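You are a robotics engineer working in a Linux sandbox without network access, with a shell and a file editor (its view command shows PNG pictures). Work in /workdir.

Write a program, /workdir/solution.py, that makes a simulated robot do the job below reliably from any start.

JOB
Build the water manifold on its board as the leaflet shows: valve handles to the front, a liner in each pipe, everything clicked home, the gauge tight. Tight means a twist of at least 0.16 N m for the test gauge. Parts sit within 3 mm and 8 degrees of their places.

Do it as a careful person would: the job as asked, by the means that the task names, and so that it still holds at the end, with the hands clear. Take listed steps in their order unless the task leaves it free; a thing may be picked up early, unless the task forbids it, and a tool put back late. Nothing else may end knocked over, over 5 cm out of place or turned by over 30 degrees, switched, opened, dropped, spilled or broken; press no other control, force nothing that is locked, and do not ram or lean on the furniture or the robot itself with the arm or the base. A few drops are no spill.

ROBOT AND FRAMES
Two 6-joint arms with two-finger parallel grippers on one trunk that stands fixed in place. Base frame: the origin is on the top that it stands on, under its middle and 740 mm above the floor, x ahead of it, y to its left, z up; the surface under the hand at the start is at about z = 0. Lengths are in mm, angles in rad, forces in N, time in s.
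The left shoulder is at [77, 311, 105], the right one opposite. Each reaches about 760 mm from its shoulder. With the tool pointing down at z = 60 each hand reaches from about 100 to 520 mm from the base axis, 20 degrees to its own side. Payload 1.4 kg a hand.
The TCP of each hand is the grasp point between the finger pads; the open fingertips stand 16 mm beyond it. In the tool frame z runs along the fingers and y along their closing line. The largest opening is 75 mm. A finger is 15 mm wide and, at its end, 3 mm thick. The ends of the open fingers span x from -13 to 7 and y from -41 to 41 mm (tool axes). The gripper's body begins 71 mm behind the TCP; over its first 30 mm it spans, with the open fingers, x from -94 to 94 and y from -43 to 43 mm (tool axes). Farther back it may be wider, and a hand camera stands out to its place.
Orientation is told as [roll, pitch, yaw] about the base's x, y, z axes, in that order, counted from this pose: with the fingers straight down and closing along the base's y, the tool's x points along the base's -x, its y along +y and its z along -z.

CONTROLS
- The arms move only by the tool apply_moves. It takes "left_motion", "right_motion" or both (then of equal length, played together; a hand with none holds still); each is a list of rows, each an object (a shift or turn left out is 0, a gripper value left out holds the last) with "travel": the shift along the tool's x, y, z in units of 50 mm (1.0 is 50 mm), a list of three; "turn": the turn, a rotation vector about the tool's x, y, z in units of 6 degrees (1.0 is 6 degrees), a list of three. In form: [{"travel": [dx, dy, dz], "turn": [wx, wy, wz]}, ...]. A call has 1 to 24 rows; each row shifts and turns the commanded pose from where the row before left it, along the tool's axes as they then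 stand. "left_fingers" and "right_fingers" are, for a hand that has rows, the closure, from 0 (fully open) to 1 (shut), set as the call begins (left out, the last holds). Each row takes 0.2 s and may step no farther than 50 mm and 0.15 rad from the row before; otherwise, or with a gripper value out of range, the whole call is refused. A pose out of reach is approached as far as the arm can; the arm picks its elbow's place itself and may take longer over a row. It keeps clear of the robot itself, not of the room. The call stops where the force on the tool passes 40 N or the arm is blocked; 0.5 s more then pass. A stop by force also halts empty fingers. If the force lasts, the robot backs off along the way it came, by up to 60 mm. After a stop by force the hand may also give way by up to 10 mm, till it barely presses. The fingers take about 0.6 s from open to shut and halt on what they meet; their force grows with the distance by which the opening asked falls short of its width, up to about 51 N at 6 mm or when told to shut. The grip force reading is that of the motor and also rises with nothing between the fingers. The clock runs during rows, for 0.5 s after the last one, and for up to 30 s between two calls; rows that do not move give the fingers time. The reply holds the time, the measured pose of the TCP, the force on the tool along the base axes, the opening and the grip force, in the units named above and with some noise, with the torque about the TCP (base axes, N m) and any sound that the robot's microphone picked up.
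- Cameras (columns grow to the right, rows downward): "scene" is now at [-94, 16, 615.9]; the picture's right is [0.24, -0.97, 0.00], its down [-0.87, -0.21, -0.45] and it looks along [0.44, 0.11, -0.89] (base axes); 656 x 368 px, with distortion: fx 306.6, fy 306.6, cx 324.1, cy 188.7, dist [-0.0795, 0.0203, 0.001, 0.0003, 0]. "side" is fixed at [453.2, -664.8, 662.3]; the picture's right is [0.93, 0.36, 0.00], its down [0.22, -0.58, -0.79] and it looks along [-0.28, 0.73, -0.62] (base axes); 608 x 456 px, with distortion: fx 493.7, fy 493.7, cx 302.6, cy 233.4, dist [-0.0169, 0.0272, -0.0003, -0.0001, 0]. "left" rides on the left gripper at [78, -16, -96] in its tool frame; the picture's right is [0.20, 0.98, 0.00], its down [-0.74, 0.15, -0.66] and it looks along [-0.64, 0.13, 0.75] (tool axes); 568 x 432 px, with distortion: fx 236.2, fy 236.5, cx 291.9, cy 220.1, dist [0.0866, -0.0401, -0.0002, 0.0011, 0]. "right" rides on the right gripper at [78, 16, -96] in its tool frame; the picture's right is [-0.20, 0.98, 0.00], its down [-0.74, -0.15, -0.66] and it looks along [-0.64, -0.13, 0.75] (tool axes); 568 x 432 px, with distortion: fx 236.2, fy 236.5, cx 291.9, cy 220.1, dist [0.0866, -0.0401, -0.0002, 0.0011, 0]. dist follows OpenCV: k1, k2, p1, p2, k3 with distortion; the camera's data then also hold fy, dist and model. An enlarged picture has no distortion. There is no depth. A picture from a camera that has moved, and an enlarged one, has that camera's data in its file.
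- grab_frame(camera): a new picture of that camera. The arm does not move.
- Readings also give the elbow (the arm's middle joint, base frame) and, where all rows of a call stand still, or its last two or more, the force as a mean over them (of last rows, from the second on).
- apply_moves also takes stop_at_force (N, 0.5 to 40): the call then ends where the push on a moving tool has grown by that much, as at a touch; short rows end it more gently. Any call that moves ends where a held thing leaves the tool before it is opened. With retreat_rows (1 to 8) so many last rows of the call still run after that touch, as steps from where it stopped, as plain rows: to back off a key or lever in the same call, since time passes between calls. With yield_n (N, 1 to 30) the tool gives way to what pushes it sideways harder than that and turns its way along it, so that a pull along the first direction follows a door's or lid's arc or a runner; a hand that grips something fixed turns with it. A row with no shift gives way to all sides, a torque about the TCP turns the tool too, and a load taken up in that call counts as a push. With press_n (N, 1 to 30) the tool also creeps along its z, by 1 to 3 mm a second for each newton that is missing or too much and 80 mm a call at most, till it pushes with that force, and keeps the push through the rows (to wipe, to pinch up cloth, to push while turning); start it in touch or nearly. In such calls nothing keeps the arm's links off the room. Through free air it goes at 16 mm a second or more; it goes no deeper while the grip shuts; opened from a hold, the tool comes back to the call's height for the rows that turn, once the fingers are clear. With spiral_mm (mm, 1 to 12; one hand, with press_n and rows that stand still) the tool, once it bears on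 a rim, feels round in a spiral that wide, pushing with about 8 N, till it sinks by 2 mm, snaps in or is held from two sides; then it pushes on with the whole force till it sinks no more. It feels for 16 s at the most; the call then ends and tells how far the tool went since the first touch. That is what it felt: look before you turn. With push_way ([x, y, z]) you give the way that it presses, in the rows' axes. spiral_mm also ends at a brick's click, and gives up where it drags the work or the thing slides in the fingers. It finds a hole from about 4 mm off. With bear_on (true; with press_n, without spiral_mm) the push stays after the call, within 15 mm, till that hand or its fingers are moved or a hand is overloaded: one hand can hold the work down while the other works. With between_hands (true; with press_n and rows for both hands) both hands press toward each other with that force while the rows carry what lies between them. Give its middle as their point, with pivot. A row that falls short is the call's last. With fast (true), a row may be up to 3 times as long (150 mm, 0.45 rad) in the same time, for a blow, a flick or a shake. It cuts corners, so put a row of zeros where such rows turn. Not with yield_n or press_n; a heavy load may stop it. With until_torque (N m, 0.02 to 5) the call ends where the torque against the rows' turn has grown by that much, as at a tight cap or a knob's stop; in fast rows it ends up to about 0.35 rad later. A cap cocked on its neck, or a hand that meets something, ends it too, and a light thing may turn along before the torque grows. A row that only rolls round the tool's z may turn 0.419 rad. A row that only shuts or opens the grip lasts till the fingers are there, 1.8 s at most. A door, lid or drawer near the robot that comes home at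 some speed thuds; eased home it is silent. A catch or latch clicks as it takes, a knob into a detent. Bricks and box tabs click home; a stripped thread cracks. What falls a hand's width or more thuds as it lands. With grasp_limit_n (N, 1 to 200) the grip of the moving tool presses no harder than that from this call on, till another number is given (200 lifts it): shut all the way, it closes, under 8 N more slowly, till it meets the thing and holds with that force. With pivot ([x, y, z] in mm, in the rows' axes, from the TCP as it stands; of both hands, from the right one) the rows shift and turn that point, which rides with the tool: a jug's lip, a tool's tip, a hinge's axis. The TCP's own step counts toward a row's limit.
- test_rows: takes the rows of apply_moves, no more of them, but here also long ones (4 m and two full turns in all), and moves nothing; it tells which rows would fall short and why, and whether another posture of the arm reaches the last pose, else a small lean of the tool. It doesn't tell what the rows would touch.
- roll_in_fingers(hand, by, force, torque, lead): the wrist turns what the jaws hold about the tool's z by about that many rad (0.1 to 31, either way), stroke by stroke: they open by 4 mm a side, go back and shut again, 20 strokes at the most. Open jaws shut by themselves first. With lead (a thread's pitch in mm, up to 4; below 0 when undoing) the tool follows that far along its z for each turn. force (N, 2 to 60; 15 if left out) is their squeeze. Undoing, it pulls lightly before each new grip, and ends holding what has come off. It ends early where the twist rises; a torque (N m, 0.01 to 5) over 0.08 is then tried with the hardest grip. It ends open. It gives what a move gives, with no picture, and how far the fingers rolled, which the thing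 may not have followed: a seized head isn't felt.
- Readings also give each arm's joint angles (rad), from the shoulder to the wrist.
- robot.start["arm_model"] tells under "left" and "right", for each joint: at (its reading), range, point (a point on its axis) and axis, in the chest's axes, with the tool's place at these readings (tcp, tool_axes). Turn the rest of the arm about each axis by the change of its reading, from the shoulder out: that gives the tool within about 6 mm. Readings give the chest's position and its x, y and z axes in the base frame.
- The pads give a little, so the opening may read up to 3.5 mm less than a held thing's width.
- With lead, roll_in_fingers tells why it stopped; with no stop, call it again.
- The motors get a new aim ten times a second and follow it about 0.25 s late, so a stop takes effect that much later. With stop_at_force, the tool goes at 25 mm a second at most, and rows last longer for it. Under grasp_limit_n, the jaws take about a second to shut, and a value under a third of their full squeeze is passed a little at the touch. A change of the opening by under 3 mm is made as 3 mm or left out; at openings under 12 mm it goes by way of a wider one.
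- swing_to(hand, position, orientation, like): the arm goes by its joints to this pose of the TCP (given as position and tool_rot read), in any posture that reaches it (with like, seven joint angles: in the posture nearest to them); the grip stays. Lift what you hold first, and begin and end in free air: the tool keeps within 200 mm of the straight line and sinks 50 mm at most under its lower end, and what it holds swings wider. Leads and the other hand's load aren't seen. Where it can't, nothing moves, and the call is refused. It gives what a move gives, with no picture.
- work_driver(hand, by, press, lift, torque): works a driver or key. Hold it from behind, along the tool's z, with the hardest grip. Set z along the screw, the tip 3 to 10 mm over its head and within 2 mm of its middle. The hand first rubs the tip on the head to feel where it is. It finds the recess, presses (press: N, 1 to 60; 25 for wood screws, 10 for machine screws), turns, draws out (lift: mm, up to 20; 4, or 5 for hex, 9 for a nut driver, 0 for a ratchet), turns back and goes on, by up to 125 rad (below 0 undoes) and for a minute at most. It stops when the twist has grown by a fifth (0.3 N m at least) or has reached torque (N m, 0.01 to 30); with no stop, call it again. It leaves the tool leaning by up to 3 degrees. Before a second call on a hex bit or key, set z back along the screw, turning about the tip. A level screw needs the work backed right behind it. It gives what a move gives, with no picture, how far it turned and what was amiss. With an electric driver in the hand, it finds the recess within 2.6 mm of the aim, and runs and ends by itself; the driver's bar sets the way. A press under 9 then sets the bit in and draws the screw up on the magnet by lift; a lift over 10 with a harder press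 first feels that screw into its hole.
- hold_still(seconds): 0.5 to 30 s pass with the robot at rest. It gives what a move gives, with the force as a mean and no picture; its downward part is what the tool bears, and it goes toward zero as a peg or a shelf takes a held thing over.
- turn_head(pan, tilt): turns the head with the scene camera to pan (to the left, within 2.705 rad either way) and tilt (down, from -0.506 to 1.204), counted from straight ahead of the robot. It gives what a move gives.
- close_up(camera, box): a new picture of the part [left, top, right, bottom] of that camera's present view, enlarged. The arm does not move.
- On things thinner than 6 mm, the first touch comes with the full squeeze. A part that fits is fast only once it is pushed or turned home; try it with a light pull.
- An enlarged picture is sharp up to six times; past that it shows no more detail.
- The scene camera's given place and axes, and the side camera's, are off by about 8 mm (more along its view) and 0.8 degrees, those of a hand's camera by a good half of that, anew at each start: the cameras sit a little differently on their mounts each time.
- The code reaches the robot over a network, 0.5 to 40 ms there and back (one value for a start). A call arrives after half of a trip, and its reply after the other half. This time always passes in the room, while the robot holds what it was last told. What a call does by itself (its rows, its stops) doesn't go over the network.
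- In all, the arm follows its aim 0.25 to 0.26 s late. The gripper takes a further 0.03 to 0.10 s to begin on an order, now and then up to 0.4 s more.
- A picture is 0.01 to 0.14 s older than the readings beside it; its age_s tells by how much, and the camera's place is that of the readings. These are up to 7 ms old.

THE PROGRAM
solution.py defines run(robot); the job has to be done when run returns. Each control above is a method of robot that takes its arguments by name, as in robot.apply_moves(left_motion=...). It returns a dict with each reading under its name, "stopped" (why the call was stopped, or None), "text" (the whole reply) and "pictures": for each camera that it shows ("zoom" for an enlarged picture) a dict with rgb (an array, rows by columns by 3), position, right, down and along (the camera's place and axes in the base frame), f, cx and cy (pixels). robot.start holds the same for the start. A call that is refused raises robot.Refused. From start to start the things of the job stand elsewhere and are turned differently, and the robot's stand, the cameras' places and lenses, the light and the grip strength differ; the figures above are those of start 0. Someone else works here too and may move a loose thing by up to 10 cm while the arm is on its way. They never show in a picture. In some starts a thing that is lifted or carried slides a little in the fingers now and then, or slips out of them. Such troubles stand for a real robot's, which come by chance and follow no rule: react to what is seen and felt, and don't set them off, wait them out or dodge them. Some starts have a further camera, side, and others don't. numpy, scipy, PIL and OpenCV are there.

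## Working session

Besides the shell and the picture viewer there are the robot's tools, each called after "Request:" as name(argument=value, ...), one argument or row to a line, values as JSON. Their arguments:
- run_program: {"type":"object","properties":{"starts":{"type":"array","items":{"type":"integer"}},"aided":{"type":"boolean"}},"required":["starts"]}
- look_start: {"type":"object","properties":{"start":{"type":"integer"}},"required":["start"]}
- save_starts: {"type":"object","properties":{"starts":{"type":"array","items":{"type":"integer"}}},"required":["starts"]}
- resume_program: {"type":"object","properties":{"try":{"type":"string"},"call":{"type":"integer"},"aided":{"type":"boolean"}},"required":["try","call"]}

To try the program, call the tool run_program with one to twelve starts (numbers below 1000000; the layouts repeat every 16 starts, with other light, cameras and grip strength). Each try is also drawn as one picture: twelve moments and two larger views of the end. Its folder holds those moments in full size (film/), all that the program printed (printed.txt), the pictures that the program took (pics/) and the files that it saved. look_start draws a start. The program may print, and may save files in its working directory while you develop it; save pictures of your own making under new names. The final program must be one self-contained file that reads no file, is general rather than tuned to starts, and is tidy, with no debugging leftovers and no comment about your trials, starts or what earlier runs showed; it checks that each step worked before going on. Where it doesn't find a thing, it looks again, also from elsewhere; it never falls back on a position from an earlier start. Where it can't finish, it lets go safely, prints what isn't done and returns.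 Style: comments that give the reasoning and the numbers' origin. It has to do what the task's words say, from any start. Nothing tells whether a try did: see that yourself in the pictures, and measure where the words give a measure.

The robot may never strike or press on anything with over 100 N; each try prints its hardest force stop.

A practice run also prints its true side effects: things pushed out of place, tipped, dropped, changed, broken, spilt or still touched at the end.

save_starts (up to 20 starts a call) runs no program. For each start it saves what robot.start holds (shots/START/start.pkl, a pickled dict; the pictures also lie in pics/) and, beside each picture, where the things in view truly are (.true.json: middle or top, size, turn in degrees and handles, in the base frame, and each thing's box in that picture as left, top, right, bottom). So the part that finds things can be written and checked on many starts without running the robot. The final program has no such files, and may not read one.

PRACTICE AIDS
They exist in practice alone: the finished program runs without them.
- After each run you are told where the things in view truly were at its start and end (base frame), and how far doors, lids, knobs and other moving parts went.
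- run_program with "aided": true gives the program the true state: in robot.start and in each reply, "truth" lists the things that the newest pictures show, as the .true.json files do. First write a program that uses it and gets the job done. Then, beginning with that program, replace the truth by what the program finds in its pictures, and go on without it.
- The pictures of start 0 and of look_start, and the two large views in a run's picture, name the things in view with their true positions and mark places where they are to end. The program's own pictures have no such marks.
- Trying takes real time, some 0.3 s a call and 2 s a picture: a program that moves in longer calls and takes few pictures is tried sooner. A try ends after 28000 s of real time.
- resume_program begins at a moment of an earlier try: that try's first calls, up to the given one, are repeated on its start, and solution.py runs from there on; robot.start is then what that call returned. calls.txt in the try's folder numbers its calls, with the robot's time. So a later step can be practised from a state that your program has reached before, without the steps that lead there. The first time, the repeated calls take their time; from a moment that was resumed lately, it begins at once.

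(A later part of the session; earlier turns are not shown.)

```bash
cd /workdir; cat src/a_geo.py src/b_models.py src/c_kin.py
```

```text
"""Builds the water manifold of the leaflet with two soft arms.

The arms' readings are off by more than the parts' fits allow, so every move that matters is
aimed by sight. One Kalman filter holds the poses of all things together with the errors of the
arms and of the camera mounts; each picture refines it by matching the edges of simple models.
Lengths are in mm, angles in rad, forces in N.
"""
from collections import namedtuple
from copy import copy

import cv2
import numpy as np
from scipy.sparse.csgraph import dijkstra
from scipy.spatial import ConvexHull

UP = np.array([0.0, 0.0, 1.0])
DEG = np.pi / 180


class Trouble(Exception):
    """A step that cannot be finished."""


class Slip(Trouble):
    """A part has left the fingers."""


# ---------------------------------------------------------------------------------------------
# Poses, as 4 x 4 matrices
# ---------------------------------------------------------------------------------------------

def spin(axis, angle):
    """Rotation about the x (0), y (1) or z (2) axis; an array of angles gives a stack."""
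    angle = np.asarray(angle, float)
    i, j = (axis + 1) % 3, (axis + 2) % 3
    pose = np.zeros(angle.shape + (4, 4))
    pose[..., axis, axis] = pose[..., 3, 3] = 1
    pose[..., i, i] = pose[..., j, j] = np.cos(angle)
    pose[..., j, i] = np.sin(angle)
    pose[..., i, j] = -np.sin(angle)
    return pose


def shift(x=0.0, y=0.0, z=0.0):
    """Translation; arrays give a stack."""
    offset = np.stack(np.broadcast_arrays(x, y, z), -1)
    pose = np.zeros(offset.shape[:-1] + (4, 4)) + np.eye(4)
    pose[..., :3, 3] = offset
    return pose


def nudge(six):
    """The pose given by a shift and a rotation vector."""
    pose = shift(*six[:3])
    pose[:3, :3] = cv2.Rodrigues(np.array(six[3:], float))[0]
    return pose


def as_six(pose):
    """The inverse of nudge, exact also for the smallest turns."""
    rot = pose[:3, :3]
    half = np.array([rot[2, 1] - rot[1, 2], rot[0, 2] - rot[2, 0], rot[1, 0] - rot[0, 1]]) / 2
    turn = half if np.trace(rot) > 2.9999 else cv2.Rodrigues(np.ascontiguousarray(rot))[0][:, 0]
    return np.r_[pose[:3, 3], turn]


def inverse(pose):
    back = np.zeros_like(pose)
    back[..., :3, :3] = np.swapaxes(pose[..., :3, :3], -1, -2)
    back[..., :3, 3:] = -back[..., :3, :3] @ pose[..., :3, 3:]
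    back[..., 3, 3] = 1
    return back


def carry(pose, points):
    """Points (n, 3) taken along by a pose or by a stack of poses."""
    return points @ np.swapaxes(pose[..., :3, :3], -1, -2) + pose[..., None, :3, 3]


def twist_map(pose):
    """Turns a small move in the pose's own axes into the same move about the base's origin."""
    rot = pose[:3, :3]
    out = np.zeros((6, 6))
    out[:3, :3] = out[3:, 3:] = rot
    out[:3, 3:] = np.cross(pose[:3, 3], rot.T).T
    return out


def length(vectors):
    return np.linalg.norm(vectors, axis=-1)


def unit(vectors):
    return vectors / np.maximum(length(vectors), 1e-9)[..., None]


def wrap(angle):
    return (angle + np.pi) % (2 * np.pi) - np.pi


def heading(pose):
    return np.arctan2(pose[1, 0], pose[0, 0])


def lean(pose):
    """Angle between a pose's z axis and the vertical."""
    return np.arccos(np.clip(pose[..., 2, 2], -1, 1))


# ---------------------------------------------------------------------------------------------
# Shapes: convex solids that hide and obstruct, edges to match, and spots of known colour
# ---------------------------------------------------------------------------------------------

class Solid:
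    def __init__(self, corners):
        hull = ConvexHull(corners)
        self.corners = hull.points[hull.vertices]
        self.faces = hull.points[hull.simplices]
        self.planes = np.unique(hull.equations.round(4), axis=0)
        self.centre = (self.corners.min(0) + self.corners.max(0)) / 2
        self.radius = length(self.corners - self.centre).max()

    def hides(self, eye, points, grow):
        """Which sight lines from the eye to the points pass through the solid, grown by so much."""
        rays = unit(points - eye)
        along = rays @ (self.centre - eye)
        aside = np.sum((self.centre - eye) ** 2) - along ** 2
        near = np.flatnonzero(aside < (self.radius + 2 * abs(grow)) ** 2)
        hidden = np.zeros(len(points), bool)
        if len(near):
            first = self.planes[:, :3] @ eye + self.planes[:, 3] - grow
            last = points[near] @ self.planes[:, :3].T + self.planes[:, 3] - grow
            cut = first / (first - last + 1e-9)
            enter = np.where(first > 0, np.where(last > 0, 2, cut), 0).max(1)
            leave = np.where(last > 0, cut, 1).min(1, where=first <= 0, initial=1)
            hidden[near] = enter < leave
        return hidden

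    def skin(self, spacing):
        """Points all over the surface, about so far apart."""
        points = [self.corners]
        for a, b, c in self.faces:
            n = int(length(np.array([b - a, c - a, c - b])).max() / spacing * 1.5) + 1
            i, j = np.array([(i, j) for i in range(n + 1) for j in range(n + 1 - i)]).T / n
            points.append(a + np.outer(i, b - a) + np.outer(j, c - a))
        points = np.vstack(points)
        return points[np.unique(np.floor(points / spacing), axis=0, return_index=True)[1]]


class Shape:
    """A thing's model in its own frame, with its edges sampled `step` apart."""

    def __init__(self, step, is_round=False):
        self.step, self.is_round = step, is_round
        self.solids = []
        self.edges = np.zeros((0, 7))   # point, direction, number of the edge
        self.flanks = np.zeros((0, 6))  # point on a round solid's axis, radius, slope, number
        self.spots = np.zeros((0, 4))   # point, number of the colour
        self.count = 0
        self.skins = {}

    def solid(self, corners):
        self.solids.append(Solid(np.array(corners, float)))

    def box(self, xs, ys, zs):
        self.solid([(x, y, z) for x in xs for y in ys for z in zs])

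    def edge(self, points, directions):
        rows = np.c_[points, directions, np.full(len(points), self.count)]
        self.edges = np.vstack([self.edges, rows])
        self.count += 1

    def lines(self, *corners):
        corners = np.array(corners, float)
        for a, b in zip(corners, corners[1:]):
            n = max(2, int(length(b - a) / self.step))
            self.edge(a + np.outer((np.arange(n) + 1) / (n + 1), b - a), [unit(b - a)] * n)

    def ring(self, radius, z, at=(0, 0)):
        round_ = circle(max(10, int(2 * np.pi * radius / self.step)))
        self.edge(radius * round_ + [*at, z], np.cross(UP, round_))

    def frame(self, xs, ys, z):
        self.lines(*[(xs[i], ys[j], z) for i, j in ((0, 0), (1, 0), (1, 1), (0, 1), (0, 0))])

    def paint(self, colour, points):
        rows = np.c_[points, np.full(len(points), list(COLOURS).index(colour))]
        self.spots = np.vstack([self.spots, rows])

    def patch(self, colour, xs, ys, zs, counts):
        """Spots spread over a rectangle: so many along each axis."""
        axes = [lo + (hi - lo) * (np.arange(n) + 0.5) / n for (lo, hi), n in zip((xs, ys, zs), counts)]
        self.paint(colour, np.stack(np.meshgrid(*axes), -1).reshape(-1, 3))

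    def block(self, xs, ys, zs, foot=True):
        """A box with its edges, those round its foot unless they are known not to show."""
        self.box(xs, ys, zs)
        for z in zs[0 if foot else 1:]:
            self.frame(xs, ys, z)
        for x in xs:
            for y in ys:
                self.lines((x, y, zs[0]), (x, y, zs[1]))

    def tube(self, radius, zs, colour=None, at=(0, 0), top_radius=None):
        """An upright cylinder or cone, whose outline depends on where it is seen from."""
        slope = ((top_radius or radius) - radius) / (zs[1] - zs[0])
        self.solid(np.vstack([(radius + slope * (z - zs[0])) * circle(12) + [*at, z] for z in zs]))
        n = max(2, int((zs[1] - zs[0]) / self.step))
        z = np.linspace(*zs, n + 2)[1:-1]
        rows = [(*at, h, radius + slope * (h - zs[0]), slope, self.count) for h in z]
        self.flanks = np.vstack([self.flanks, rows])
        self.count += 2
        if colour:
            for h in np.linspace(*zs, int((zs[1] - zs[0]) / 12) + 3)[1:-1]:
                self.paint(colour, (radius + slope * (h - zs[0])) * circle(8) + [*at, h])

    def hides(self, eye, points, grow):
        hidden = np.zeros(len(points), bool)
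        for solid in self.solids:
            hidden |= solid.hides(eye, points, grow)
        return hidden

    def seen_from(self, eye):
        """The edge samples and the spots that the shape itself does not hide from the eye."""
        axis, (radius, slope, number) = self.flanks[:, :3], self.flanks[:, 3:].T
        sight = eye - axis
        cosine = (radius + slope * sight[:, 2]) / np.maximum(length(sight[:, :2]), 1e-6)
        edges = [self.edges]
        for side in (0, 1):
            angle = np.arctan2(sight[:, 1], sight[:, 0]) + (2 * side - 1) * np.arccos(np.clip(cosine, -1, 1))
            out = np.c_[np.cos(angle), np.sin(angle), 0 * angle]
            rows = np.c_[axis + radius[:, None] * out, unit(slope[:, None] * out + UP), number + side]
            edges.append(rows[abs(cosine) < 1])
        edges = np.vstack(edges)
        # The solids are shrunk a little, so that they do not hide what lies on their own faces.
        hidden = self.hides(eye, np.vstack([edges[:, :3], self.spots[:, :3]]), -0.15)
        return edges[~hidden[:len(edges)]], self.spots[~hidden[len(edges):]]

    def corners(self):
        return np.vstack([solid.corners for solid in self.solids])

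    def middle(self):
        return (self.corners().min(0) + self.corners().max(0)) / 2

    def grounded(self, turns):
        """The poses with these turns in which the shape touches the table, its middle over the origin."""
        poses = turns.copy()
        poses[..., :3, 3] = 0
        poses[..., :2, 3] = -carry(poses, self.middle()[None])[..., 0, :2]
        poses[..., 2, 3] = -carry(poses, self.corners())[..., 2].min(-1)
        return poses

    def skin(self, spacing):
        if spacing not in self.skins:
            self.skins[spacing] = np.vstack([solid.skin(spacing) for solid in self.solids])
        return self.skins[spacing]


def circle(n):
    angle = (np.arange(n) + 0.5) * 2 * np.pi / n
    return np.c_[np.cos(angle), np.sin(angle), np.zeros(n)]


# ---------------------------------------------------------------------------------------------
# The things of the job. Sizes were measured in enlarged pictures from several sides. A thing's
# origin lies under its middle, z up, as it stands on the table.
# ---------------------------------------------------------------------------------------------

# Ranges of hue (degrees), saturation and brightness (the table's being 1) after white balance.
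COLOURS = {
    'red': ((-14, 9), (0.4, 1.0), (0.5, 9)),
    'blue': ((200, 236), (0.3, 1.0), (0.4, 9)),
    'white': (None, (0.0, 0.2), (1.15, 9)),
    'orange': ((14, 30), (0.55, 1.0), (0.65, 9)),
    'brass': ((31, 52), (0.45, 1.0), (0.25, 3.0)),
    'copper': ((12, 29), (0.45, 1.0), (0.3, 9)),
    'wood': ((22, 60), (0.14, 0.45), (0.8, 9)),
    'brown': ((8, 28), (0.35, 0.7), (0.35, 1.5)),
    'cream': ((25, 65), (0.12, 0.45), (0.55, 9)),
    'black': (None, (0.0, 0.3), (0.0, 0.75)),
}
OUTLETS = ('red', 'blue', 'white', 'orange')    # from the gauge's end, as on the leaflet
STUB_Y = dict(zip(OUTLETS, (52.0, -4.0, -60.0, -116.0)))
PORT_Y, PORT_TOP, STUB_TOP = 112.0, 38.9, 51.0
PIN_X, PIN_Y, PIN_TOP = 22.0, 163.0, 67.5
BOARD_TOP, CRADLE_FLOOR, CRADLE_TOP = 18.4, 30.0, 56.0
HANDLE_X = -21.7
RACK_HOLES = (63.0, 21.0, -21.0, -63.0)
GAUGE_REST, PIPE_REST, LINER_REST = 8.0, 6.0, 8.0     # heights of their feet in holder and racks


def board_shape():
    shape = Shape(4)
    shape.block((-54.9, 54.9), (-199.9, 199.9), (0, 17), foot=False)
    shape.patch('wood', (-25, 55), (-145, 145), (BOARD_TOP, BOARD_TOP), (3, 8, 1))
    for colour, y in STUB_Y.items():
        shape.frame((-47.4, -32.4), (y - 15, y + 15), BOARD_TOP)
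        if colour != 'white':
            shape.patch(colour, (-46, -33), (y - 14, y + 14), (BOARD_TOP, BOARD_TOP), (2, 3, 1))
    shape.frame((-46.45, -31.45), (86, 138), BOARD_TOP)
    for end in (-1, 1):
        ys = sorted((150 * end, 181 * end))
        shape.box((-13.5, 13.5), ys, (BOARD_TOP, CRADLE_FLOOR))
        shape.box((-13.5, 13.5), (176 * end, 181 * end), (BOARD_TOP, 53))
        for side in (-1, 1):
            xs = sorted((13.5 * side, 29.9 * side))
            shape.block(xs, ys, (BOARD_TOP, CRADLE_TOP))
            shape.patch('black', xs, ys, (CRADLE_TOP, CRADLE_TOP), (2, 2, 1))
            shape.tube(3.01, (CRADLE_TOP, 66), at=(PIN_X * side, PIN_Y * end))
            shape.ring(2.9, 66.1, (PIN_X * side, PIN_Y * end))
            shape.ring(3.6, BOARD_TOP, (43 * side, 186 * end))
    return shape


def bar_shape():
    shape = Shape(3)
    shape.block((-13, 13), (-174.3, 174.3), (1, 24.1))
    shape.patch('brass', (-13, 13), (-175, 175), (25, 25), (2, 14, 1))
    shape.paint('brass', 9 * circle(10) + [0, PORT_Y, PORT_TOP])
    for y in STUB_Y.values():
        shape.tube(7.72, (29, 49.1), 'copper', at=(0, y))
        shape.ring(7.75, 49.2, (0, y))
        shape.ring(5.8, STUB_TOP, (0, y))
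        shape.paint('black', 4.5 * circle(5) + [0, y, STUB_TOP])
        shape.paint('copper', 6.7 * circle(5) + [0, y, STUB_TOP])
    shape.tube(11.4, (25, PORT_TOP), at=(0, PORT_Y))
    shape.ring(11.4, PORT_TOP, (0, PORT_Y))
    shape.ring(6.5, PORT_TOP, (0, PORT_Y))
    return shape


def clamp_shape():
    shape = Shape(2)
    shape.block((-29.8, 29.8), (-11.9, 11.9), (0, 12.2))
    shape.box((-13, 13), (-7, 7), (12.2, 17))
    shape.patch('black', (-30, 30), (-12, 12), (13, 13), (8, 4, 1))
    shape.patch('black', (-30, 30), (-12, 12), (0, 0), (6, 3, 1))
    for side in (-1, 1):
        shape.patch('black', (-30, 30), (12 * side, 12 * side), (0, 12), (5, 1, 1))
        for z in (0, 12.5):
            shape.ring(3.1, z, (PIN_X * side, 0))
    return shape


def gauge_shape():
    shape = Shape(2.5, True)
    shape.tube(6.5, (0, 23.5), 'brass')
    shape.ring(6.3, 0)
    shape.paint('brass', 3 * circle(5))
    shape.tube(24.8, (23.3, 44))
    shape.ring(24.8, 23.3)
    shape.ring(22.5, 45)
    shape.paint('white', np.vstack([radius * circle(10) + [0, 0, 45] for radius in (8, 15)]))
    return shape


def holder_shape():
    shape = Shape(3)
    shape.block((-25, 25), (-25, 25), (0, 22))
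    return shape


def valve_shape(colour):
    """Its handle points along -x."""
    shape = Shape(1.8, True)
    shape.tube(12.9, (0, 17))
    shape.tube(12.3, (17, 43))
    shape.tube(12.9, (43, 57.2), 'brass')
    shape.tube(13.3, (57.2, 66), colour)
    for radius, z in ((9.2, 0), (12.9, 0.3), (13.3, 57.2), (13.3, 66), (9.2, 66)):
        shape.ring(radius, z)
    shape.paint('brass', 11 * circle(8))
    shape.paint(colour, 11.2 * circle(10) + [0, 0, 66])
    # The handle is a plate with round edges.
    faces = HANDLE_X - 3.05, HANDLE_X + 3.05
    shape.box(faces, (-4.8, 4.8), (24, 60))
    for y in (-4.8, 4.8):
        shape.tube(3.05, (24, 60), at=(HANDLE_X, y))
    # Its ends and its screw, as they show from above, tell how far a held valve has swivelled.
    for x, z in ((-19.1, 62.0), (-24.6, 22.4)):
        shape.lines((x, -6.5, z), (x, 6.5, z))
    screw = circle(10)[:, [2, 0, 1]]
    shape.edge(screw * [0, 2.85, 3.9] + [faces[0], 0, 31.2], np.cross([1, 0, 0], screw))
    for x in faces:
        shape.patch(colour, (x, x), (-6, 6), (34, 60), (1, 3, 4))
    shape.patch(colour, (HANDLE_X, HANDLE_X), (-6, 6), (60, 60), (1, 3, 1))
    return shape


def pipe_shape(colour):
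    shape, radius, top = Shape(1.8, True), 7.8, 83.8
    shape.tube(radius, (0, top - 0.6), colour)
    shape.tube(radius, (top - 0.6, top), top_radius=7.3)
    shape.ring(7.3, top)
    for z in (0, top):
        shape.ring(6.25, z)
    for z in (0.6, 21.3, 22.8):     # its foot and its depth mark
        shape.ring(radius, z)
    return shape


def liner_shape():
    shape = Shape(1.2, True)
    shape.tube(5.1, (0, 1), top_radius=5.85)
    shape.tube(5.85, (1, 18.1), 'cream')
    shape.tube(7.6, (18.1, 19.6))
    for radius, z in ((4.5, 0), (5.1, 0), (5.85, 1), (7.6, 18.1), (7.6, 19.6), (4.5, 19.6)):
        shape.ring(radius, z)
    shape.paint('cream', 6 * circle(8) + [0, 0, 19.6])
    return shape


def cap_shape(colour):
    shape = Shape(1.6, True)
    shape.tube(12.65, (0, 4.6))
    shape.tube(12.5, (4.6, 26.2), colour)
    shape.tube(12.5, (26.2, 30.3), top_radius=9.5)
    for radius, z in ((12.65, 0), (12.5, 4.6), (12.5, 26.2), (9.5, 30.3)):
        shape.ring(radius, z)
    shape.paint(colour, 6 * circle(8) + [0, 0, 30.3])
    return shape


def rack_shape(colour, half_width, top):
    shape = Shape(4)
    shape.block((-half_width, half_width), (-95, 95), (0, top))
    for x in (-1, 1):
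        shape.patch(colour, (x * (half_width - 4),) * 2, (-95, 95), (top, top), (1, 9, 1))
    return shape


def leaflet_shape():
    """An A3 sheet that leans back from its lower edge; the slices keep its solids close to it."""
    shape = Shape(10)
    slope = spin(1, 27.5 * DEG)
    corners = carry(slope, np.array([(0, -212, 0), (0, 212, 0), (0, 212, 300), (0, -212, 300.0)]))
    shape.lines(*corners, corners[0])
    shape.paint('white', carry(slope, np.array([(0, y, z) for y in (-207, 207) for z in range(5, 300, 29)], float)))
    shape.paint('white', carry(slope, np.array([(0, y, z) for z in (4, 296) for y in range(-180, 200, 40)], float)))
    for z in range(0, 300, 20):
        shape.solid(carry(slope, np.array([(x, y, z + h) for x in (0, 4) for y in (-212, 212) for h in (0, 20)], float)))
    return shape


# ---------------------------------------------------------------------------------------------
# The robot's own shape, from the data sheet's outlines and from pictures
# ---------------------------------------------------------------------------------------------

def finger_shape(side):
    """A finger in tool axes, with its pad in the plane y = 0."""
    shape = Shape(2.5)
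    # Cross sections: z, x and y of the rear edge, and the thickness at the front edge (x = 6.5).
    sections = ((15, -4.4, 0, 2.6), (1, -17.1, 0, 5.2), (-13, -28, 0.9, 7.7), (-41, -55.3, 2.7, 19.5), (-71, -88, 5, 20))
    for pair in zip(sections, sections[1:]):
        shape.solid([(x, side * y, z) for z, rear, inner, thick in pair
                     for x, y in ((6.5, 0), (6.5, thick), (rear, inner), (rear, thick))])
    shape.lines((6.5, 3.1 * side, 13), (6.5, 7.7 * side, -13), (6.5, 19.5 * side, -41))
    shape.lines((-6.2, 0, 13), (-17.1, 0, 1), (-55.3, 2.7 * side, -41))
    shape.lines((-3, 0, 15), (4.5, 0, 15), (4.5, 2.5 * side, 15))
    return shape


def palm_shape():
    """The fingers' rail, the motor behind it and the wrist's housing, in tool axes."""
    shape = Shape(5)
    shape.box((-94, 8), (-58, 58), (-96, -66))
    shape.tube(32, (-195, -96), at=(-44, 0))
    return shape


def camera_shape(side):
    """The hand camera on its stalk, with room for the play in its mount."""
    shape = Shape(5)
    centre = shift(84, 17 * side, -104) @ spin(2, 0.2 * side) @ spin(1, -0.71)
    shape.solid(carry(centre, np.array([(x, y, z) for x in (-17, 17) for y in (-17, 17) for z in (-17, 17)], float)))
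    shape.solid([(x, y0 + y, z0 + z) for x, y0, z0 in ((-20, 0, -125), (80, 17 * side, -104))
                 for y in (-6, 6) for z in (-6, 6)])
    return shape


def link_shape(xs, half_width, zs):
    shape = Shape(5)
    shape.box(xs, (-half_width, half_width), zs)
    return shape


def post_shape(radius, top):
    shape = Shape(5)
    shape.tube(radius, (0, top))
    return shape


# ---------------------------------------------------------------------------------------------
# Kinematics. Link lengths and ranges are those of robot.start['arm_model'].
# ---------------------------------------------------------------------------------------------

SIDE = {'left': -1, 'right': 1}
JOINT_LOW = np.array([-2.583, -1.536, 0.035, -1.536, 0.035, -2.059])
JOINT_HIGH = np.array([3.019, 2.059, 3.054, 1.536, 3.107, 2.059])
WRIST_TO_TCP = spin(1, np.pi / 2) @ shift(44, 0, 166.3)
FOREARM, FOREARM_BEND = np.hypot(245, 60), np.arctan2(60, 245)
FINGERS_DOWN = spin(1, np.pi)
STIFFNESS = np.array([80e3, 80e3, 80e3, 10e3, 10e3, 10e3])     # N mm per rad, measured by pressing


def arm_base(hand):
    return shift(60, -300 * SIDE[hand])


def links(hand, q):
    """The frames of the six links and of the tool, for one posture or a stack of them."""
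    side = SIDE[hand]
    turret = arm_base(hand) @ spin(2, side * q[..., 0])
    upper = turret @ shift(20, 0, 105) @ spin(1, q[..., 1])
    fore = upper @ shift(0, 0, 264) @ spin(1, q[..., 2] - np.pi / 2)
    wrist = fore @ shift(245, 0, 60) @ spin(1, q[..., 3])
    fork = wrist @ shift(74) @ spin(2, side * (np.pi / 2 - q[..., 4]))
    flange = fork @ spin(0, side * q[..., 5])
    return turret, upper, fore, wrist, fork, flange, flange @ WRIST_TO_TCP


def tool_pose(hand, q):
    return links(hand, q)[-1]


def jacobian(hand, q, point=np.zeros(3)):
    """How the tool moves and turns at a point for each joint: six twists, as columns."""
    side, frames = SIDE[hand], links(hand, q)[:6]
    axes = np.stack([sign * pose[..., :3, axis] for pose, axis, sign
                     in zip(frames, (2, 1, 1, 1, 2, 0), (side, 1, 1, 1, -side, side))], -1)
    levers = point[..., None] - np.stack([pose[..., :3, 3] for pose in frames], -1)
    return np.concatenate([np.cross(axes, levers, axis=-2), axes], -2)


def give(hand, q, force):
    """How far beyond a posture the joints must be aimed for the TCP to exert a force."""
    return force @ jacobian(hand, q, tool_pose(hand, q)[..., :3, 3])[..., :3, :] / STIFFNESS


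def posture(hand, pose):
    """The joint angles for a tool pose or a stack of them, elbow up; NaN beyond the arm's length."""
    side = SIDE[hand]
    flange = inverse(arm_base(hand)) @ pose @ inverse(WRIST_TO_TCP)
    x, y, z = np.moveaxis(flange[..., :3, 3], -1, 0)
    yaw = np.arctan2(y, x)
    rot = spin(2, -yaw) @ flange
    dip = np.arctan2(-rot[..., 2, 0], rot[..., 0, 0])
    dip = wrap(dip - np.pi / 2) + np.pi / 2
    out, up = np.hypot(x, y) - 20 - 74 * np.cos(dip), z - 105 + 74 * np.sin(dip)
    cosine = (out ** 2 + up ** 2 - 264 ** 2 - FOREARM ** 2) / (2 * 264 * FOREARM)
    bend = np.arccos(np.where(abs(cosine) <= 1, cosine, np.nan))
    shoulder = np.arctan2(out, up) - np.arctan2(FOREARM * np.sin(bend), 264 + FOREARM * cosine)
    elbow = bend + FOREARM_BEND
    return np.stack([side * yaw, shoulder, elbow, dip + np.pi / 2 - shoulder - elbow,
                     np.pi / 2 - side * np.arcsin(np.clip(rot[..., 1, 0], -1, 1)),
                     side * np.arctan2(-rot[..., 1, 2], rot[..., 1, 1])], -1)


def joint_room(q):
    """How far a posture is from the nearest joint limit or from the stretched elbow."""
    room = np.minimum(np.minimum(q - JOINT_LOW, JOINT_HIGH - q).min(-1), (q[..., 2] - FOREARM_BEND) / 3)
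    return np.nan_to_num(room, nan=-1.0)


def weight_torques(hand, q):
    """The joints' load (N m) from about 1 kg each at the elbow, the wrist and the palm."""
    frames, twists = links(hand, q), jacobian(hand, q)
    torques = np.zeros(q.shape)
    for joints, pose in ((2, frames[2]), (3, frames[3]), (6, frames[6] @ shift(-44, 0, -100))):
        rise = twists[..., 2, :] + twists[..., 3, :] * pose[..., 1, 3:] - twists[..., 4, :] * pose[..., 0, 3:]
        torques[..., :joints] -= 0.01 * rise[..., :joints]
    return torques


def read_posture(reply, hand):
    """The posture from the tool's reading, which has finer steps than the joints' own."""
    roll, pitch, yaw = reply[hand + '_tool_rot']
    pose = shift(*reply[hand + '_position']) @ spin(2, yaw) @ spin(1, pitch) @ spin(0, roll) @ FINGERS_DOWN
    fine, coarse = posture(hand, pose), np.delete(reply[hand + '_joint angles'], 2)
    return fine if np.all(abs(fine - coarse) < 0.02) else coarse
```

```bash
cd /workdir; cat src/d_see.py
```

```text
# ---------------------------------------------------------------------------------------------
# Pictures
# ---------------------------------------------------------------------------------------------

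class Lens:
    def __init__(self, picture):
        self.focal = np.array([picture['f'], picture.get('fy', picture['f'])])
        self.centre = np.array([picture['cx'], picture['cy']])
        self.bend = np.array(picture.get('dist', np.zeros(5)), float)
        self.size = np.array(picture['rgb'].shape[1::-1])

    def pixels(self, points):
        """Where points given in the camera's axes show, by OpenCV's lens model."""
        depth = np.maximum(points[..., 2], 5.0)
        a, b = points[..., 0] / depth, points[..., 1] / depth
        k1, k2, p1, p2, k3 = self.bend
        if k1:
            rr = np.minimum(a * a + b * b, 2.6)     # the polynomial folds back beyond the corners
            radial = 1 + rr * (k1 + rr * (k2 + rr * k3))
            a, b = (a * radial + 2 * p1 * a * b + p2 * (rr + 2 * a * a),
                    b * radial + 2 * p2 * a * b + p1 * (rr + 2 * b * b))
        return np.stack([a, b], -1) * self.focal + self.centre

    def shows(self, points, border=4):
        pixels = self.pixels(points)
        return (points[..., 2] > 20) & np.all((pixels > border) & (pixels < self.size - 1 - border), -1)


class View(Lens):
    """A picture, and the maps that the models are matched against."""
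    TURNS = 8   # edge directions told apart

    def __init__(self, camera, picture, table_colour):
        super().__init__(picture)
        self.camera = camera
        self.rgb = cv2.GaussianBlur(picture['rgb'].astype(np.float32), (0, 0), 0.7) / np.float32(table_colour)
        self.maps = {}      # in whole hundredths, to save memory
        self.heeded = 1     # which pixels count for their colour

    def changed_since(self, earlier):
        """This view with colours only where it differs by more than noise from an earlier, like picture."""
        change = abs(np.log((self.rgb + 0.2) / (earlier + 0.2))).max(2)
        view = copy(self)
        view.heeded, view.maps = cv2.dilate(np.uint8(cv2.blur(change, (3, 3)) > 0.1), np.ones((3, 3))), {}
        return view

    def look_up(self, maps, layer, pixels):
        """Values of a stack of maps at these pixels; nothing outside the picture."""
        u, v = np.rint(pixels[..., 0]).astype(int), np.rint(pixels[..., 1]).astype(int)
        inside = (u >= 0) & (v >= 0) & (u < self.size[0]) & (v < self.size[1])
        return maps[layer, v * inside, u * inside] * (inside * np.float32(0.01))

    def colour_maps(self, blur):
        """For each colour, how well the pixels fit its ranges."""
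        if 'colour' not in self.maps:
            hue, saturation, value = cv2.split(cv2.cvtColor(self.rgb, cv2.COLOR_RGB2HSV))
            hue[hue > 300] -= 360
            self.maps['colour'] = [
                np.uint8(100 * self.heeded * within(saturation, saturations, 0.08) * within(value, values, 0.15)
                         * (within(hue, hues, 4) if hues else 1)) for hues, saturations, values in COLOURS.values()]
        if ('colour', blur) not in self.maps:
            self.maps['colour', blur] = np.array([cv2.GaussianBlur(m, (0, 0), blur / 2) for m in self.maps['colour']])
        return self.maps['colour', blur]

    def colour_distance(self, colour, pixels):
        """How far these pixels are from a patch of a colour with a sharp outline."""
        if ('distance', colour) not in self.maps:
            there = (self.colour_maps(2)[colour] > 50) & (self.edge_maps(2).max(0) > 30)
            self.maps['distance', colour] = cv2.distanceTransform(np.uint8(~there), cv2.DIST_L2, 3)
        return 100 * self.look_up(self.maps['distance', colour][None], 0, pixels)

    def edge_maps(self, blur):
        """For each direction, the nearness to an edge, less what clutter there gives by chance."""
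        if 'edge' not in self.maps:
            # On this scale an edge is about as strong in a shadow as in the light.
            tone = cv2.GaussianBlur(100 * np.log(self.rgb + np.float32(0.5)), (0, 0), 0.7)
            du, dv = (cv2.Sobel(tone, cv2.CV_32F, *order) for order in ((1, 0), (0, 1)))
            channel = (du * du + dv * dv).argmax(2)[..., None]
            du, dv = (np.take_along_axis(d, channel, 2)[..., 0] for d in (du, dv))
            found = cv2.Canny((8 * du).astype(np.int16), (8 * dv).astype(np.int16), 70, 130, L2gradient=True) > 0
            turn = np.arctan2(dv, du) * self.TURNS / np.pi
            self.maps['edge'] = [np.uint8(~found | (abs((turn - i + 4) % self.TURNS - 4) > 0.9)) for i in range(self.TURNS)]
        if ('edge', blur) not in self.maps:
            distances = [cv2.distanceTransform(m, cv2.DIST_L2, 3) for m in self.maps['edge']]
            near = [100 * np.exp(-0.5 * (np.minimum(d, 5 * blur) / blur) ** 2) for d in distances]
            self.maps['edge', blur] = np.rint([m - 0.7 * cv2.blur(m, (int(8 * blur) | 1,) * 2) for m in near]).astype(np.int8)
        return self.maps['edge', blur]

    def score(self, pixels, normals, spots, colours, blur):
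        """How well edge samples and colour spots lie, for each of a stack of guesses."""
        blur = 2 ** int(np.clip(round(np.log2(blur)), 0, 4))
        turn = np.rint(np.arctan2(normals[..., 1], normals[..., 0]) * self.TURNS / np.pi).astype(int) % self.TURNS
        total = self.look_up(self.edge_maps(blur), turn, pixels).sum(-1) / max(1, pixels.shape[-2])
        if len(colours):
            total = total + 0.5 * self.look_up(self.colour_maps(blur), colours, spots).mean(-1)
        return total

    def edges_across(self, pixels, normals, reach):
        """Offsets and strengths of the three best edges across each sample, within reach."""
        steps = np.arange(-np.ceil(reach) - 2, np.ceil(reach) + 2.1, 0.5)
        across = pixels[:, None] + steps[:, None] * normals[:, None]
        profile = 0
        for aside in (-1.2, 0, 1.2):
            at = (across + aside * normals[:, None, ::-1] * [1, -1]).astype(np.float32)
            profile = profile + cv2.remap(self.rgb, at, None, cv2.INTER_LINEAR, borderMode=cv2.BORDER_REPLICATE) / 3
        # Plain values place an edge without bias; its strength is taken against the local level.
        slope = length(profile[:, 4:] - profile[:, :-4])
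        level = 0.5 + profile.mean((1, 2))[:, None]
        slope *= 100 / level
        before, here, after = slope[:, :-2], slope[:, 1:-1], slope[:, 2:]
        strength = np.where((here > before) & (here >= after) & (here > 4.5), here, 0)
        offset = steps[3:-3] + 0.25 * (before - after) / np.minimum(before - 2 * here + after, -1e-6)
        best = np.argsort(-strength, axis=1)[:, :3]
        return np.take_along_axis(offset, best, 1), np.take_along_axis(strength, best, 1)


def within(values, limits, soft):
    return np.clip(np.minimum(values - limits[0], limits[1] - values) / soft + 1, 0, 1)


class Samples:
    """What should show of some things in a view, and how it moves with the filter's errors."""

    def __init__(self, world, view, names, state):
        frames = world.frames(state)
        camera, camera_moves = frames[view.camera + ' camera']
        to_camera, eye = inverse(camera), camera[:3, 3]
        points, directions, tags, owners = [], [], [], []
        for i, name in enumerate(names):
            pose = frames[name][0]
            edges, spots = world.things[name].shape.seen_from((inverse(pose) @ camera)[:3, 3])
            points.append(carry(pose, np.vstack([edges[:, :3], spots[:, :3]])))
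            directions.append(np.vstack([edges[:, 3:6] @ pose[:3, :3].T, 0 * spots[:, :3]]))
            tags.append(np.r_[edges[:, 6] + 1000 * i, -1 - spots[:, 3]])
            owners.append(np.full(len(tags[-1]), i))
        points, directions, tags, owners = (np.concatenate(a) for a in (points, directions, tags, owners))
        self.possible = np.bincount(owners[tags >= 0], minlength=len(names))
        keep = np.flatnonzero(view.shows(carry(to_camera, points)))
        for name, shape, pose, grow in world.screens(frames, view.camera):
            other = keep[owners[keep] != (names.index(name) if name in names else -1)]
            hidden = shape.hides((inverse(pose) @ camera)[:3, 3], carry(inverse(pose), points[other]), grow)
            keep = np.setdiff1d(keep, other[hidden])
        points, directions, tags, owners = points[keep], directions[keep], tags[keep].astype(int), owners[keep]

        local = carry(to_camera, points)
        pixels = view.pixels(local)
        slope = np.stack([(view.pixels(local + 0.01 * axis) - pixels) / 0.01 for axis in camera[:3, :3]], -1)
        per_twist = np.concatenate([slope, np.cross(points[:, None], slope)], -1)
        moves = np.zeros((len(points), 2, len(state)))
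        for i, name in enumerate(names):
            moves[owners == i] = per_twist[owners == i] @ (frames[name][1] - camera_moves)
        along = (slope @ directions[..., None])[..., 0]
        scale = view.focal[0] / length(points - eye)
        edge, spot = (tags >= 0) & (length(along) > 0.15 * scale), tags < 0
        self.pixels, self.moves, self.scale = pixels[edge], moves[edge], scale[edge]
        self.normals = unit(along[edge])[:, ::-1] * [-1, 1]
        self.edge, self.owner = tags[edge], owners[edge]
        self.spots, self.spot_moves = pixels[spot], moves[spot]
        self.colours, self.spot_owner = -1 - tags[spot], owners[spot]


# ---------------------------------------------------------------------------------------------
# The world: one Kalman filter over the arms' errors, the cameras' mounts and the things' poses
# ---------------------------------------------------------------------------------------------

class Thing:
    def __init__(self, shape, slot):
        self.shape, self.slot = shape, slot
        self.parent = None          # 'table', a hand or another thing; None while not found
        self.pose = np.eye(4)       # in the parent's frame


class World:
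    # An arm's errors: per joint a fixed offset and a bending under the arm's weight (rad per N m),
    # the place of its foot, and per joint a rest that changes as the arm moves.
    OFFSET = np.array([0.03, 0.03, 0.03, 0.03, 0.03, 0.03])
    BENDING = np.array([0.0, 0.004, 0.007, 0.025, 0.025, 0.02])
    FOOT = np.array([7.0, 7.0, 7.0])
    DRIFT = np.array([0.007, 0.007, 0.007, 0.01, 0.01, 0.01])
    HAND_MOUNT = (4, 2.5, 4, 0.008, 0.008, 0.008)
    HEAD_MOUNT = (8, 8, 12, 0.014, 0.014, 0.014)

    def __init__(self):
        self.state, self.cover = np.zeros(0), np.zeros((0, 0))
        self.things, self.slots = {}, {}
        self.q, self.opening = {}, {}
        self.head = np.eye(4)
        self.random = np.random.default_rng(0)
        self.slots['scene camera'] = self.add_errors(self.HEAD_MOUNT)
        for hand, side in SIDE.items():
            self.slots[hand] = self.add_errors(np.r_[self.OFFSET, self.BENDING, self.FOOT, self.DRIFT])
            self.slots[hand + ' camera'] = self.add_errors(self.HAND_MOUNT)
            for sign in (-1, 1):
                self.things[f'{hand} finger {sign}'] = Thing(finger_shape(sign), None)
        self.body = {hand: [(1, link_shape((-28, 28), 32, (-25, 295))), (2, link_shape((-40, 280), 38, (-10, 95))),
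                            (3, link_shape((-35, 100), 38, (-35, 35))), (3, link_shape((42, 106), 32, (30, 100))),
                            (0, post_shape(52, 140)), (6, palm_shape()), (6, camera_shape(side))]
                     for hand, side in SIDE.items()}

    def add_errors(self, spread):
        n = len(self.state)
        self.state = np.r_[self.state, np.zeros(len(spread))]
        self.cover = np.pad(self.cover, (0, len(spread)))
        self.cover[n:, n:] = np.diag(np.square(spread))
        return slice(n, len(self.state))

    def add(self, name, shape):
        self.things[name] = Thing(shape, self.add_errors(np.zeros(6)))

    def put(self, name, parent, pose, spread):
        """Sets a thing anew, with the doubt along and about its own axes."""
        thing = self.things[name]
        thing.parent, thing.pose = parent, pose
        self.state[thing.slot] = self.cover[thing.slot] = self.cover[:, thing.slot] = 0
        self.doubt(thing.slot, spread)

    def doubt(self, slot, spread):
        self.cover[slot, slot] += np.diag(np.square(spread))

    def age(self):
        """Picture after picture repeats the models' errors, so the filter must not grow ever surer."""
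        for name, thing in self.things.items():
            if thing.slot and name != 'board':
                self.doubt(thing.slot, (0.3, 0.3, 0, 0, 0, 0.002) if thing.parent == 'table' else (0.05, 0.05, 0.05, 0, 0, 0))

    def note(self, reply):
        """Takes in the arms' readings. The drift is forgotten over about half a radian of travel."""
        for hand in SIDE:
            q = read_posture(reply, hand)
            travel = length(q - self.q.get(hand, q))
            if hand not in self.q or self.has_moved(hand, q):
                self.q[hand] = q
                keep, drift = np.exp(-travel / 0.5), slice(self.slots[hand].stop - 6, self.slots[hand].stop)
                self.state[drift] *= keep
                self.cover[drift] *= keep
                self.cover[:, drift] *= keep
                self.doubt(drift, self.DRIFT * np.sqrt(1 - keep ** 2))
            self.opening[hand] = reply[hand + '_gripper_width']
            for sign in (-1, 1):
                finger = self.things[f'{hand} finger {sign}']
                finger.parent, finger.pose = hand, shift(y=sign * self.opening[hand] / 2)

    def has_moved(self, hand, q):
        """Whether a reading differs from the last by more than its last digits."""
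        step = as_six(inverse(tool_pose(hand, self.q[hand])) @ tool_pose(hand, q))
        return length(step[:3]) > 0.25 or length(step[3:]) > 0.003

    def error_map(self, hand, q):
        """True less read joint angles, per unit of each of the arm's errors."""
        moves = jacobian(hand, q, tool_pose(hand, q)[..., :3, 3]) * np.repeat([1, 300], 3)[:, None]
        back = np.swapaxes(moves, -1, -2)
        # The damping keeps the foot's share finite where the arm is stretched out.
        foot = back @ np.linalg.inv(moves @ back + 15 ** 2 * np.eye(6))[..., :3]
        each = np.eye(6) + 0 * moves
        return np.concatenate([each, each * weight_torques(hand, q)[..., None], foot, each], -1)

    def true_posture(self, hand, q=None):
        q = self.q[hand] if q is None else q
        return q + self.error_map(hand, q) @ self.state[self.slots[hand]]

    def read_for(self, hand, true):
        """The reading at which the arm truly has this posture."""
        q = true
        for _ in range(2):
            q = q + true - self.true_posture(hand, q)
        return q

    def frames(self, state=None):
        """For each hand, camera and found thing: its pose, and its twist per unit of each error."""
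        state = self.state if state is None else state
        frames = {'table': (np.eye(4), np.zeros((6, len(state))))}

        def hang(name, parent, pose, slot):
            pose, moves = frames[parent][0] @ pose, frames[parent][1].copy()
            if slot:
                pose = pose @ nudge(state[slot])
                moves[:, slot] += twist_map(pose)
            frames[name] = pose, moves

        hang('scene camera', 'table', self.head, self.slots['scene camera'])
        for hand, side in SIDE.items():
            errors = self.error_map(hand, self.q[hand])
            q = self.q[hand] + errors @ state[self.slots[hand]]
            frames[hand] = tool_pose(hand, q), np.zeros((6, len(state)))
            frames[hand][1][:, self.slots[hand]] = jacobian(hand, q) @ errors
            mount = shift(78, 16.3 * side, -96.3) @ spin(2, 0.2044 * side) @ spin(1, -0.7152) @ spin(2, np.pi / 2)
            hang(hand + ' camera', hand, mount, self.slots[hand + ' camera'])
        waiting = [name for name, thing in self.things.items() if thing.parent]
        for name in waiting:
            thing = self.things[name]
            if thing.parent in frames:
                hang(name, thing.parent, thing.pose, thing.slot)
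            elif thing.parent in waiting:
                waiting.append(name)
        return frames

    def pose(self, name):
        return self.frames()[name][0]

    def skin(self, name):
        return self.things[name].shape.skin(16)

    def spread(self, name, other, point):
        """Standard deviations of one frame against another, at a point, in base axes."""
        frames = self.frames()
        moves = twist_map(shift(*-point)) @ (frames[name][1] - frames[other][1])
        return np.sqrt(np.maximum(np.diag(moves @ self.cover @ moves.T), 0))

    def screens(self, frames, camera=None):
        """All that may hide something from a camera: name, shape, pose and a margin for its outline."""
        for name, thing in self.things.items():
            if name in frames:
                yield name, thing.shape, frames[name][0], -0.15 if thing.slot else 0.7
        for hand in SIDE:
            poses = links(hand, self.true_posture(hand))
            for link, shape in self.body[hand][:-1 if hand == camera else None]:
                yield hand, shape, poses[link], 2.0

    def root(self):
        """A matrix whose columns are independent errors of one standard deviation each."""
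        scale = np.sqrt(np.maximum(np.diag(self.cover), 1e-18))
        values, vectors = np.linalg.eigh(self.cover / np.outer(scale, scale))
        keep = values > 1e-9
        return scale[:, None] * vectors[:, keep] * np.sqrt(values[keep])

    def rough_fit(self, view, samples, root):
        """Searches the errors that move the picture most, by breeding the best guesses."""
        few = self.random.permutation(len(samples.pixels))[:160]
        some = self.random.permutation(len(samples.spots))[:70]
        moves, spot_moves = samples.moves[few] @ root, samples.spot_moves[some] @ root
        values, vectors = np.linalg.eigh(np.tensordot(moves, moves, ((0, 1), (0, 1))) / len(few))
        largest = np.flatnonzero(values > 0.5)[::-1][:8]
        ways, sway = vectors.T[largest], np.sqrt(values[largest])
        if not len(sway) or sway[0] < 1.5:
            return np.zeros(root.shape[1])
        moves, spot_moves = moves @ ways.T, spot_moves @ ways.T
        blur = np.clip(sway[0] / 3, 2, 12)
        guesses = 1.3 * self.random.normal(size=(2500, len(sway)))
        guesses[0] = 0
        while True:
            score = view.score(samples.pixels[few] + np.tensordot(guesses, moves, (1, 2)), samples.normals[few],
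                               samples.spots[some] + np.tensordot(guesses, spot_moves, (1, 2)), samples.colours[some], blur)
            best = guesses[np.argsort(0.004 * np.sum(guesses ** 2, 1) - score)[:40]]
            if blur < 1.2:
                return best[0] @ ways
            jitter = self.random.normal(size=(600, len(sway))) * np.minimum(0.6, 0.5 * blur / sway)
            guesses = np.vstack([best, np.tile(best, (15, 1)) + jitter])
            blur *= 0.75

    def fit(self, view, names):
        """Matches these things' edges in a view, without changing the filter."""
        root = self.root()
        samples = Samples(self, view, names, self.state)
        if len(samples.pixels) < 10:
            return Match(names)
        errors = self.rough_fit(view, samples, root)
        for reach in (5, 3.5, 2.5, 2):
            samples = Samples(self, view, names, self.state + root @ errors)
            if len(samples.pixels) < 10:
                return Match(names)
            # Pixel noise plus the models' own error; samples of one edge share the latter.
            noise = np.hypot(0.35, 0.12 * samples.scale)
            shared = np.sqrt(np.maximum(1, np.bincount(samples.edge)[samples.edge] / 2))
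            offsets, strengths = view.edges_across(samples.pixels, samples.normals, reach * max(1, noise.mean()))
            rows = np.einsum('ni,nij->nj', samples.normals, samples.moves) @ root
            step = np.zeros(len(errors))
            for width in np.array([1.2, 0.9, 0.7]) * reach:
                misses = (offsets - (rows @ step)[:, None]) / (width * noise[:, None])
                trust = np.minimum(strengths / 12, 1) / (1 + misses ** 2) ** 2
                pick = np.arange(len(trust)), trust.argmax(1)
                weights = trust[pick] / noise ** 2 / shared
                normal = rows.T @ (rows * weights[:, None]) + np.eye(len(errors))
                step = np.linalg.solve(normal, rows.T @ (weights * offsets[pick]) - errors)
            errors = errors + step
        match = Match(names)
        match.state, match.cover = self.state + root @ errors, root @ np.linalg.solve(normal, root.T)
        match.strain = length(errors)
        misses = offsets[pick] - rows @ step
        hit = (strengths[pick] > 0) & (abs(misses) < 2.2 * noise)
        tint = view.look_up(view.colour_maps(1), samples.colours, samples.spots)
        for i, name in enumerate(names):
            edges, spots = samples.owner == i, samples.spot_owner == i
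            match.shown[name] = edges.sum() / max(1, samples.possible[i])
            match.edges[name] = hit[edges].sum() / (edges.sum() + 2)
            match.colour[name] = (tint[spots].sum() + 0.5) / (spots.sum() + 1)
        match.samples, match.hit, match.misses = samples, hit, misses
        return match

    def accept(self, match):
        self.state, self.cover = match.state, match.cover

    def observe_height(self, name, point, height):
        """Takes in that this point of a thing lies so high."""
        row = (twist_map(shift(*-point)) @ self.frames()[name][1])[2]
        gain = self.cover @ row / (row @ self.cover @ row + 0.7 ** 2)
        self.state, self.cover = self.state + gain * (height - point[2]), self.cover - np.outer(gain, row @ self.cover)

    def scan(self, view, shape, places, turns, step, count):
        """The best few poses among turns at places `step` apart: by colour first, then by edges too."""
        to_camera, centre = inverse(self.pose(view.camera + ' camera')), shape.middle()
        middles = carry(to_camera, places + carry(turns, centre[None]).mean(0))
        keep = np.zeros(len(places), bool)
        for colour in np.unique(shape.spots[:, 3]).astype(int):
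            spots = shape.spots[shape.spots[:, 3] == colour, :3]
            if len(spots) > 0.2 * len(shape.spots):
                reach = (np.median(length(spots - centre)) + step) * view.focal[0] / middles[:, 2]
                keep |= view.colour_distance(colour, view.pixels(middles)) < reach
        places, outlines = places[keep & view.shows(middles)], {}
        poses, scores, top = [np.zeros((0, 4, 4))], [np.zeros(0)], 0
        for batch in np.array_split(turns, min(len(turns), len(turns) * len(places) // 40000 + 1)):
            guesses = (shift(*places.T)[:, None] @ batch).reshape(-1, 4, 4)
            local = to_camera @ guesses
            middles, eyes = carry(local, centre[None])[:, 0], inverse(local)[:, :3, 3]
            # Poses that are seen from about the same side and distance share one outline.
            kinds = np.rint(2.5 * unit(eyes)) @ [1, 8, 64] + 512 * np.rint(np.log2(length(middles)))
            shown = view.shows(middles)
            for kind in np.unique(kinds[shown]):
                group = np.flatnonzero(shown & (kinds == kind))
                if kind not in outlines:
                    outlines[kind] = [self.random.permutation(rows) for rows in shape.seen_from(eyes[group].mean(0))]
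                edges, spots = outlines[kind][0][:70], outlines[kind][1][:24]
                if len(spots) < 3:
                    continue
                blur = max(1, 0.5 * step * view.focal[0] / length(middles[group]).mean())
                colours = spots[:, 3].astype(int)
                tint = view.look_up(view.colour_maps(2), colours[:8], view.pixels(carry(local[group], spots[:8, :3])))
                group = group[tint.mean(1) > 0.25]
                for few, least in ((14, 0.25), (70, 0.3)):
                    pixels = view.pixels(carry(local[group], edges[:few, :3]))
                    along = view.pixels(carry(local[group], edges[:few, :3] + 0.1 * edges[:few, 3:6])) - pixels
                    score = view.score(pixels, along[..., ::-1] * [-1, 1],
                                       view.pixels(carry(local[group], spots[:few // 3, :3])), colours[:few // 3], blur)
                    least = max(least, 0.5 * max(top, score.max(initial=0)))
                    group, score = group[score > least], score[score > least]
                top = max(top, score.max(initial=0))
                poses.append(guesses[group])
                scores.append(score)
        poses, scores, found = np.concatenate(poses), np.concatenate(scores), []
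        middles = carry(poses, centre[None])[:, 0]
        while len(found) < count and np.any(scores > 0):
            best = scores.argmax()
            found.append((scores[best], poses[best]))
            along_x, _, along_z = np.sum(poses[:, :3, :3] * poses[best, :3, :3], 1).T
            scores[(along_z > 0.75) & (shape.is_round | (along_x > 0.25)) & (length(middles - middles[best]) < 3 * step)] = 0
        return found


class Match:
    """The outcome of a fit: for each thing the shares of it in view, of edges met and of right colour."""

    def __init__(self, names):
        self.shown, self.edges, self.colour = (dict.fromkeys(names, 0.0) for _ in range(3))
        self.state = self.cover = None
        self.strain = 0.0   # how far the fit moved the filter, in standard deviations

    def merit(self, name):
        return self.edges[name] + 0.5 * self.colour[name] + 0.6 * self.shown[name] - 0.02 * self.strain

    def good(self, name):
        """Whether a thing that was searched for is there."""
        return self.shown[name] > 0.25 and self.edges[name] > 0.45 and self.colour[name] > 0.45

    def sound(self, name):
        """Whether a thing is where it was expected. In a shadow its edges may make up for its colour."""
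        return self.shown[name] > 0.12 and self.edges[name] + 0.5 * min(self.colour[name], 0.55) > 0.72
```

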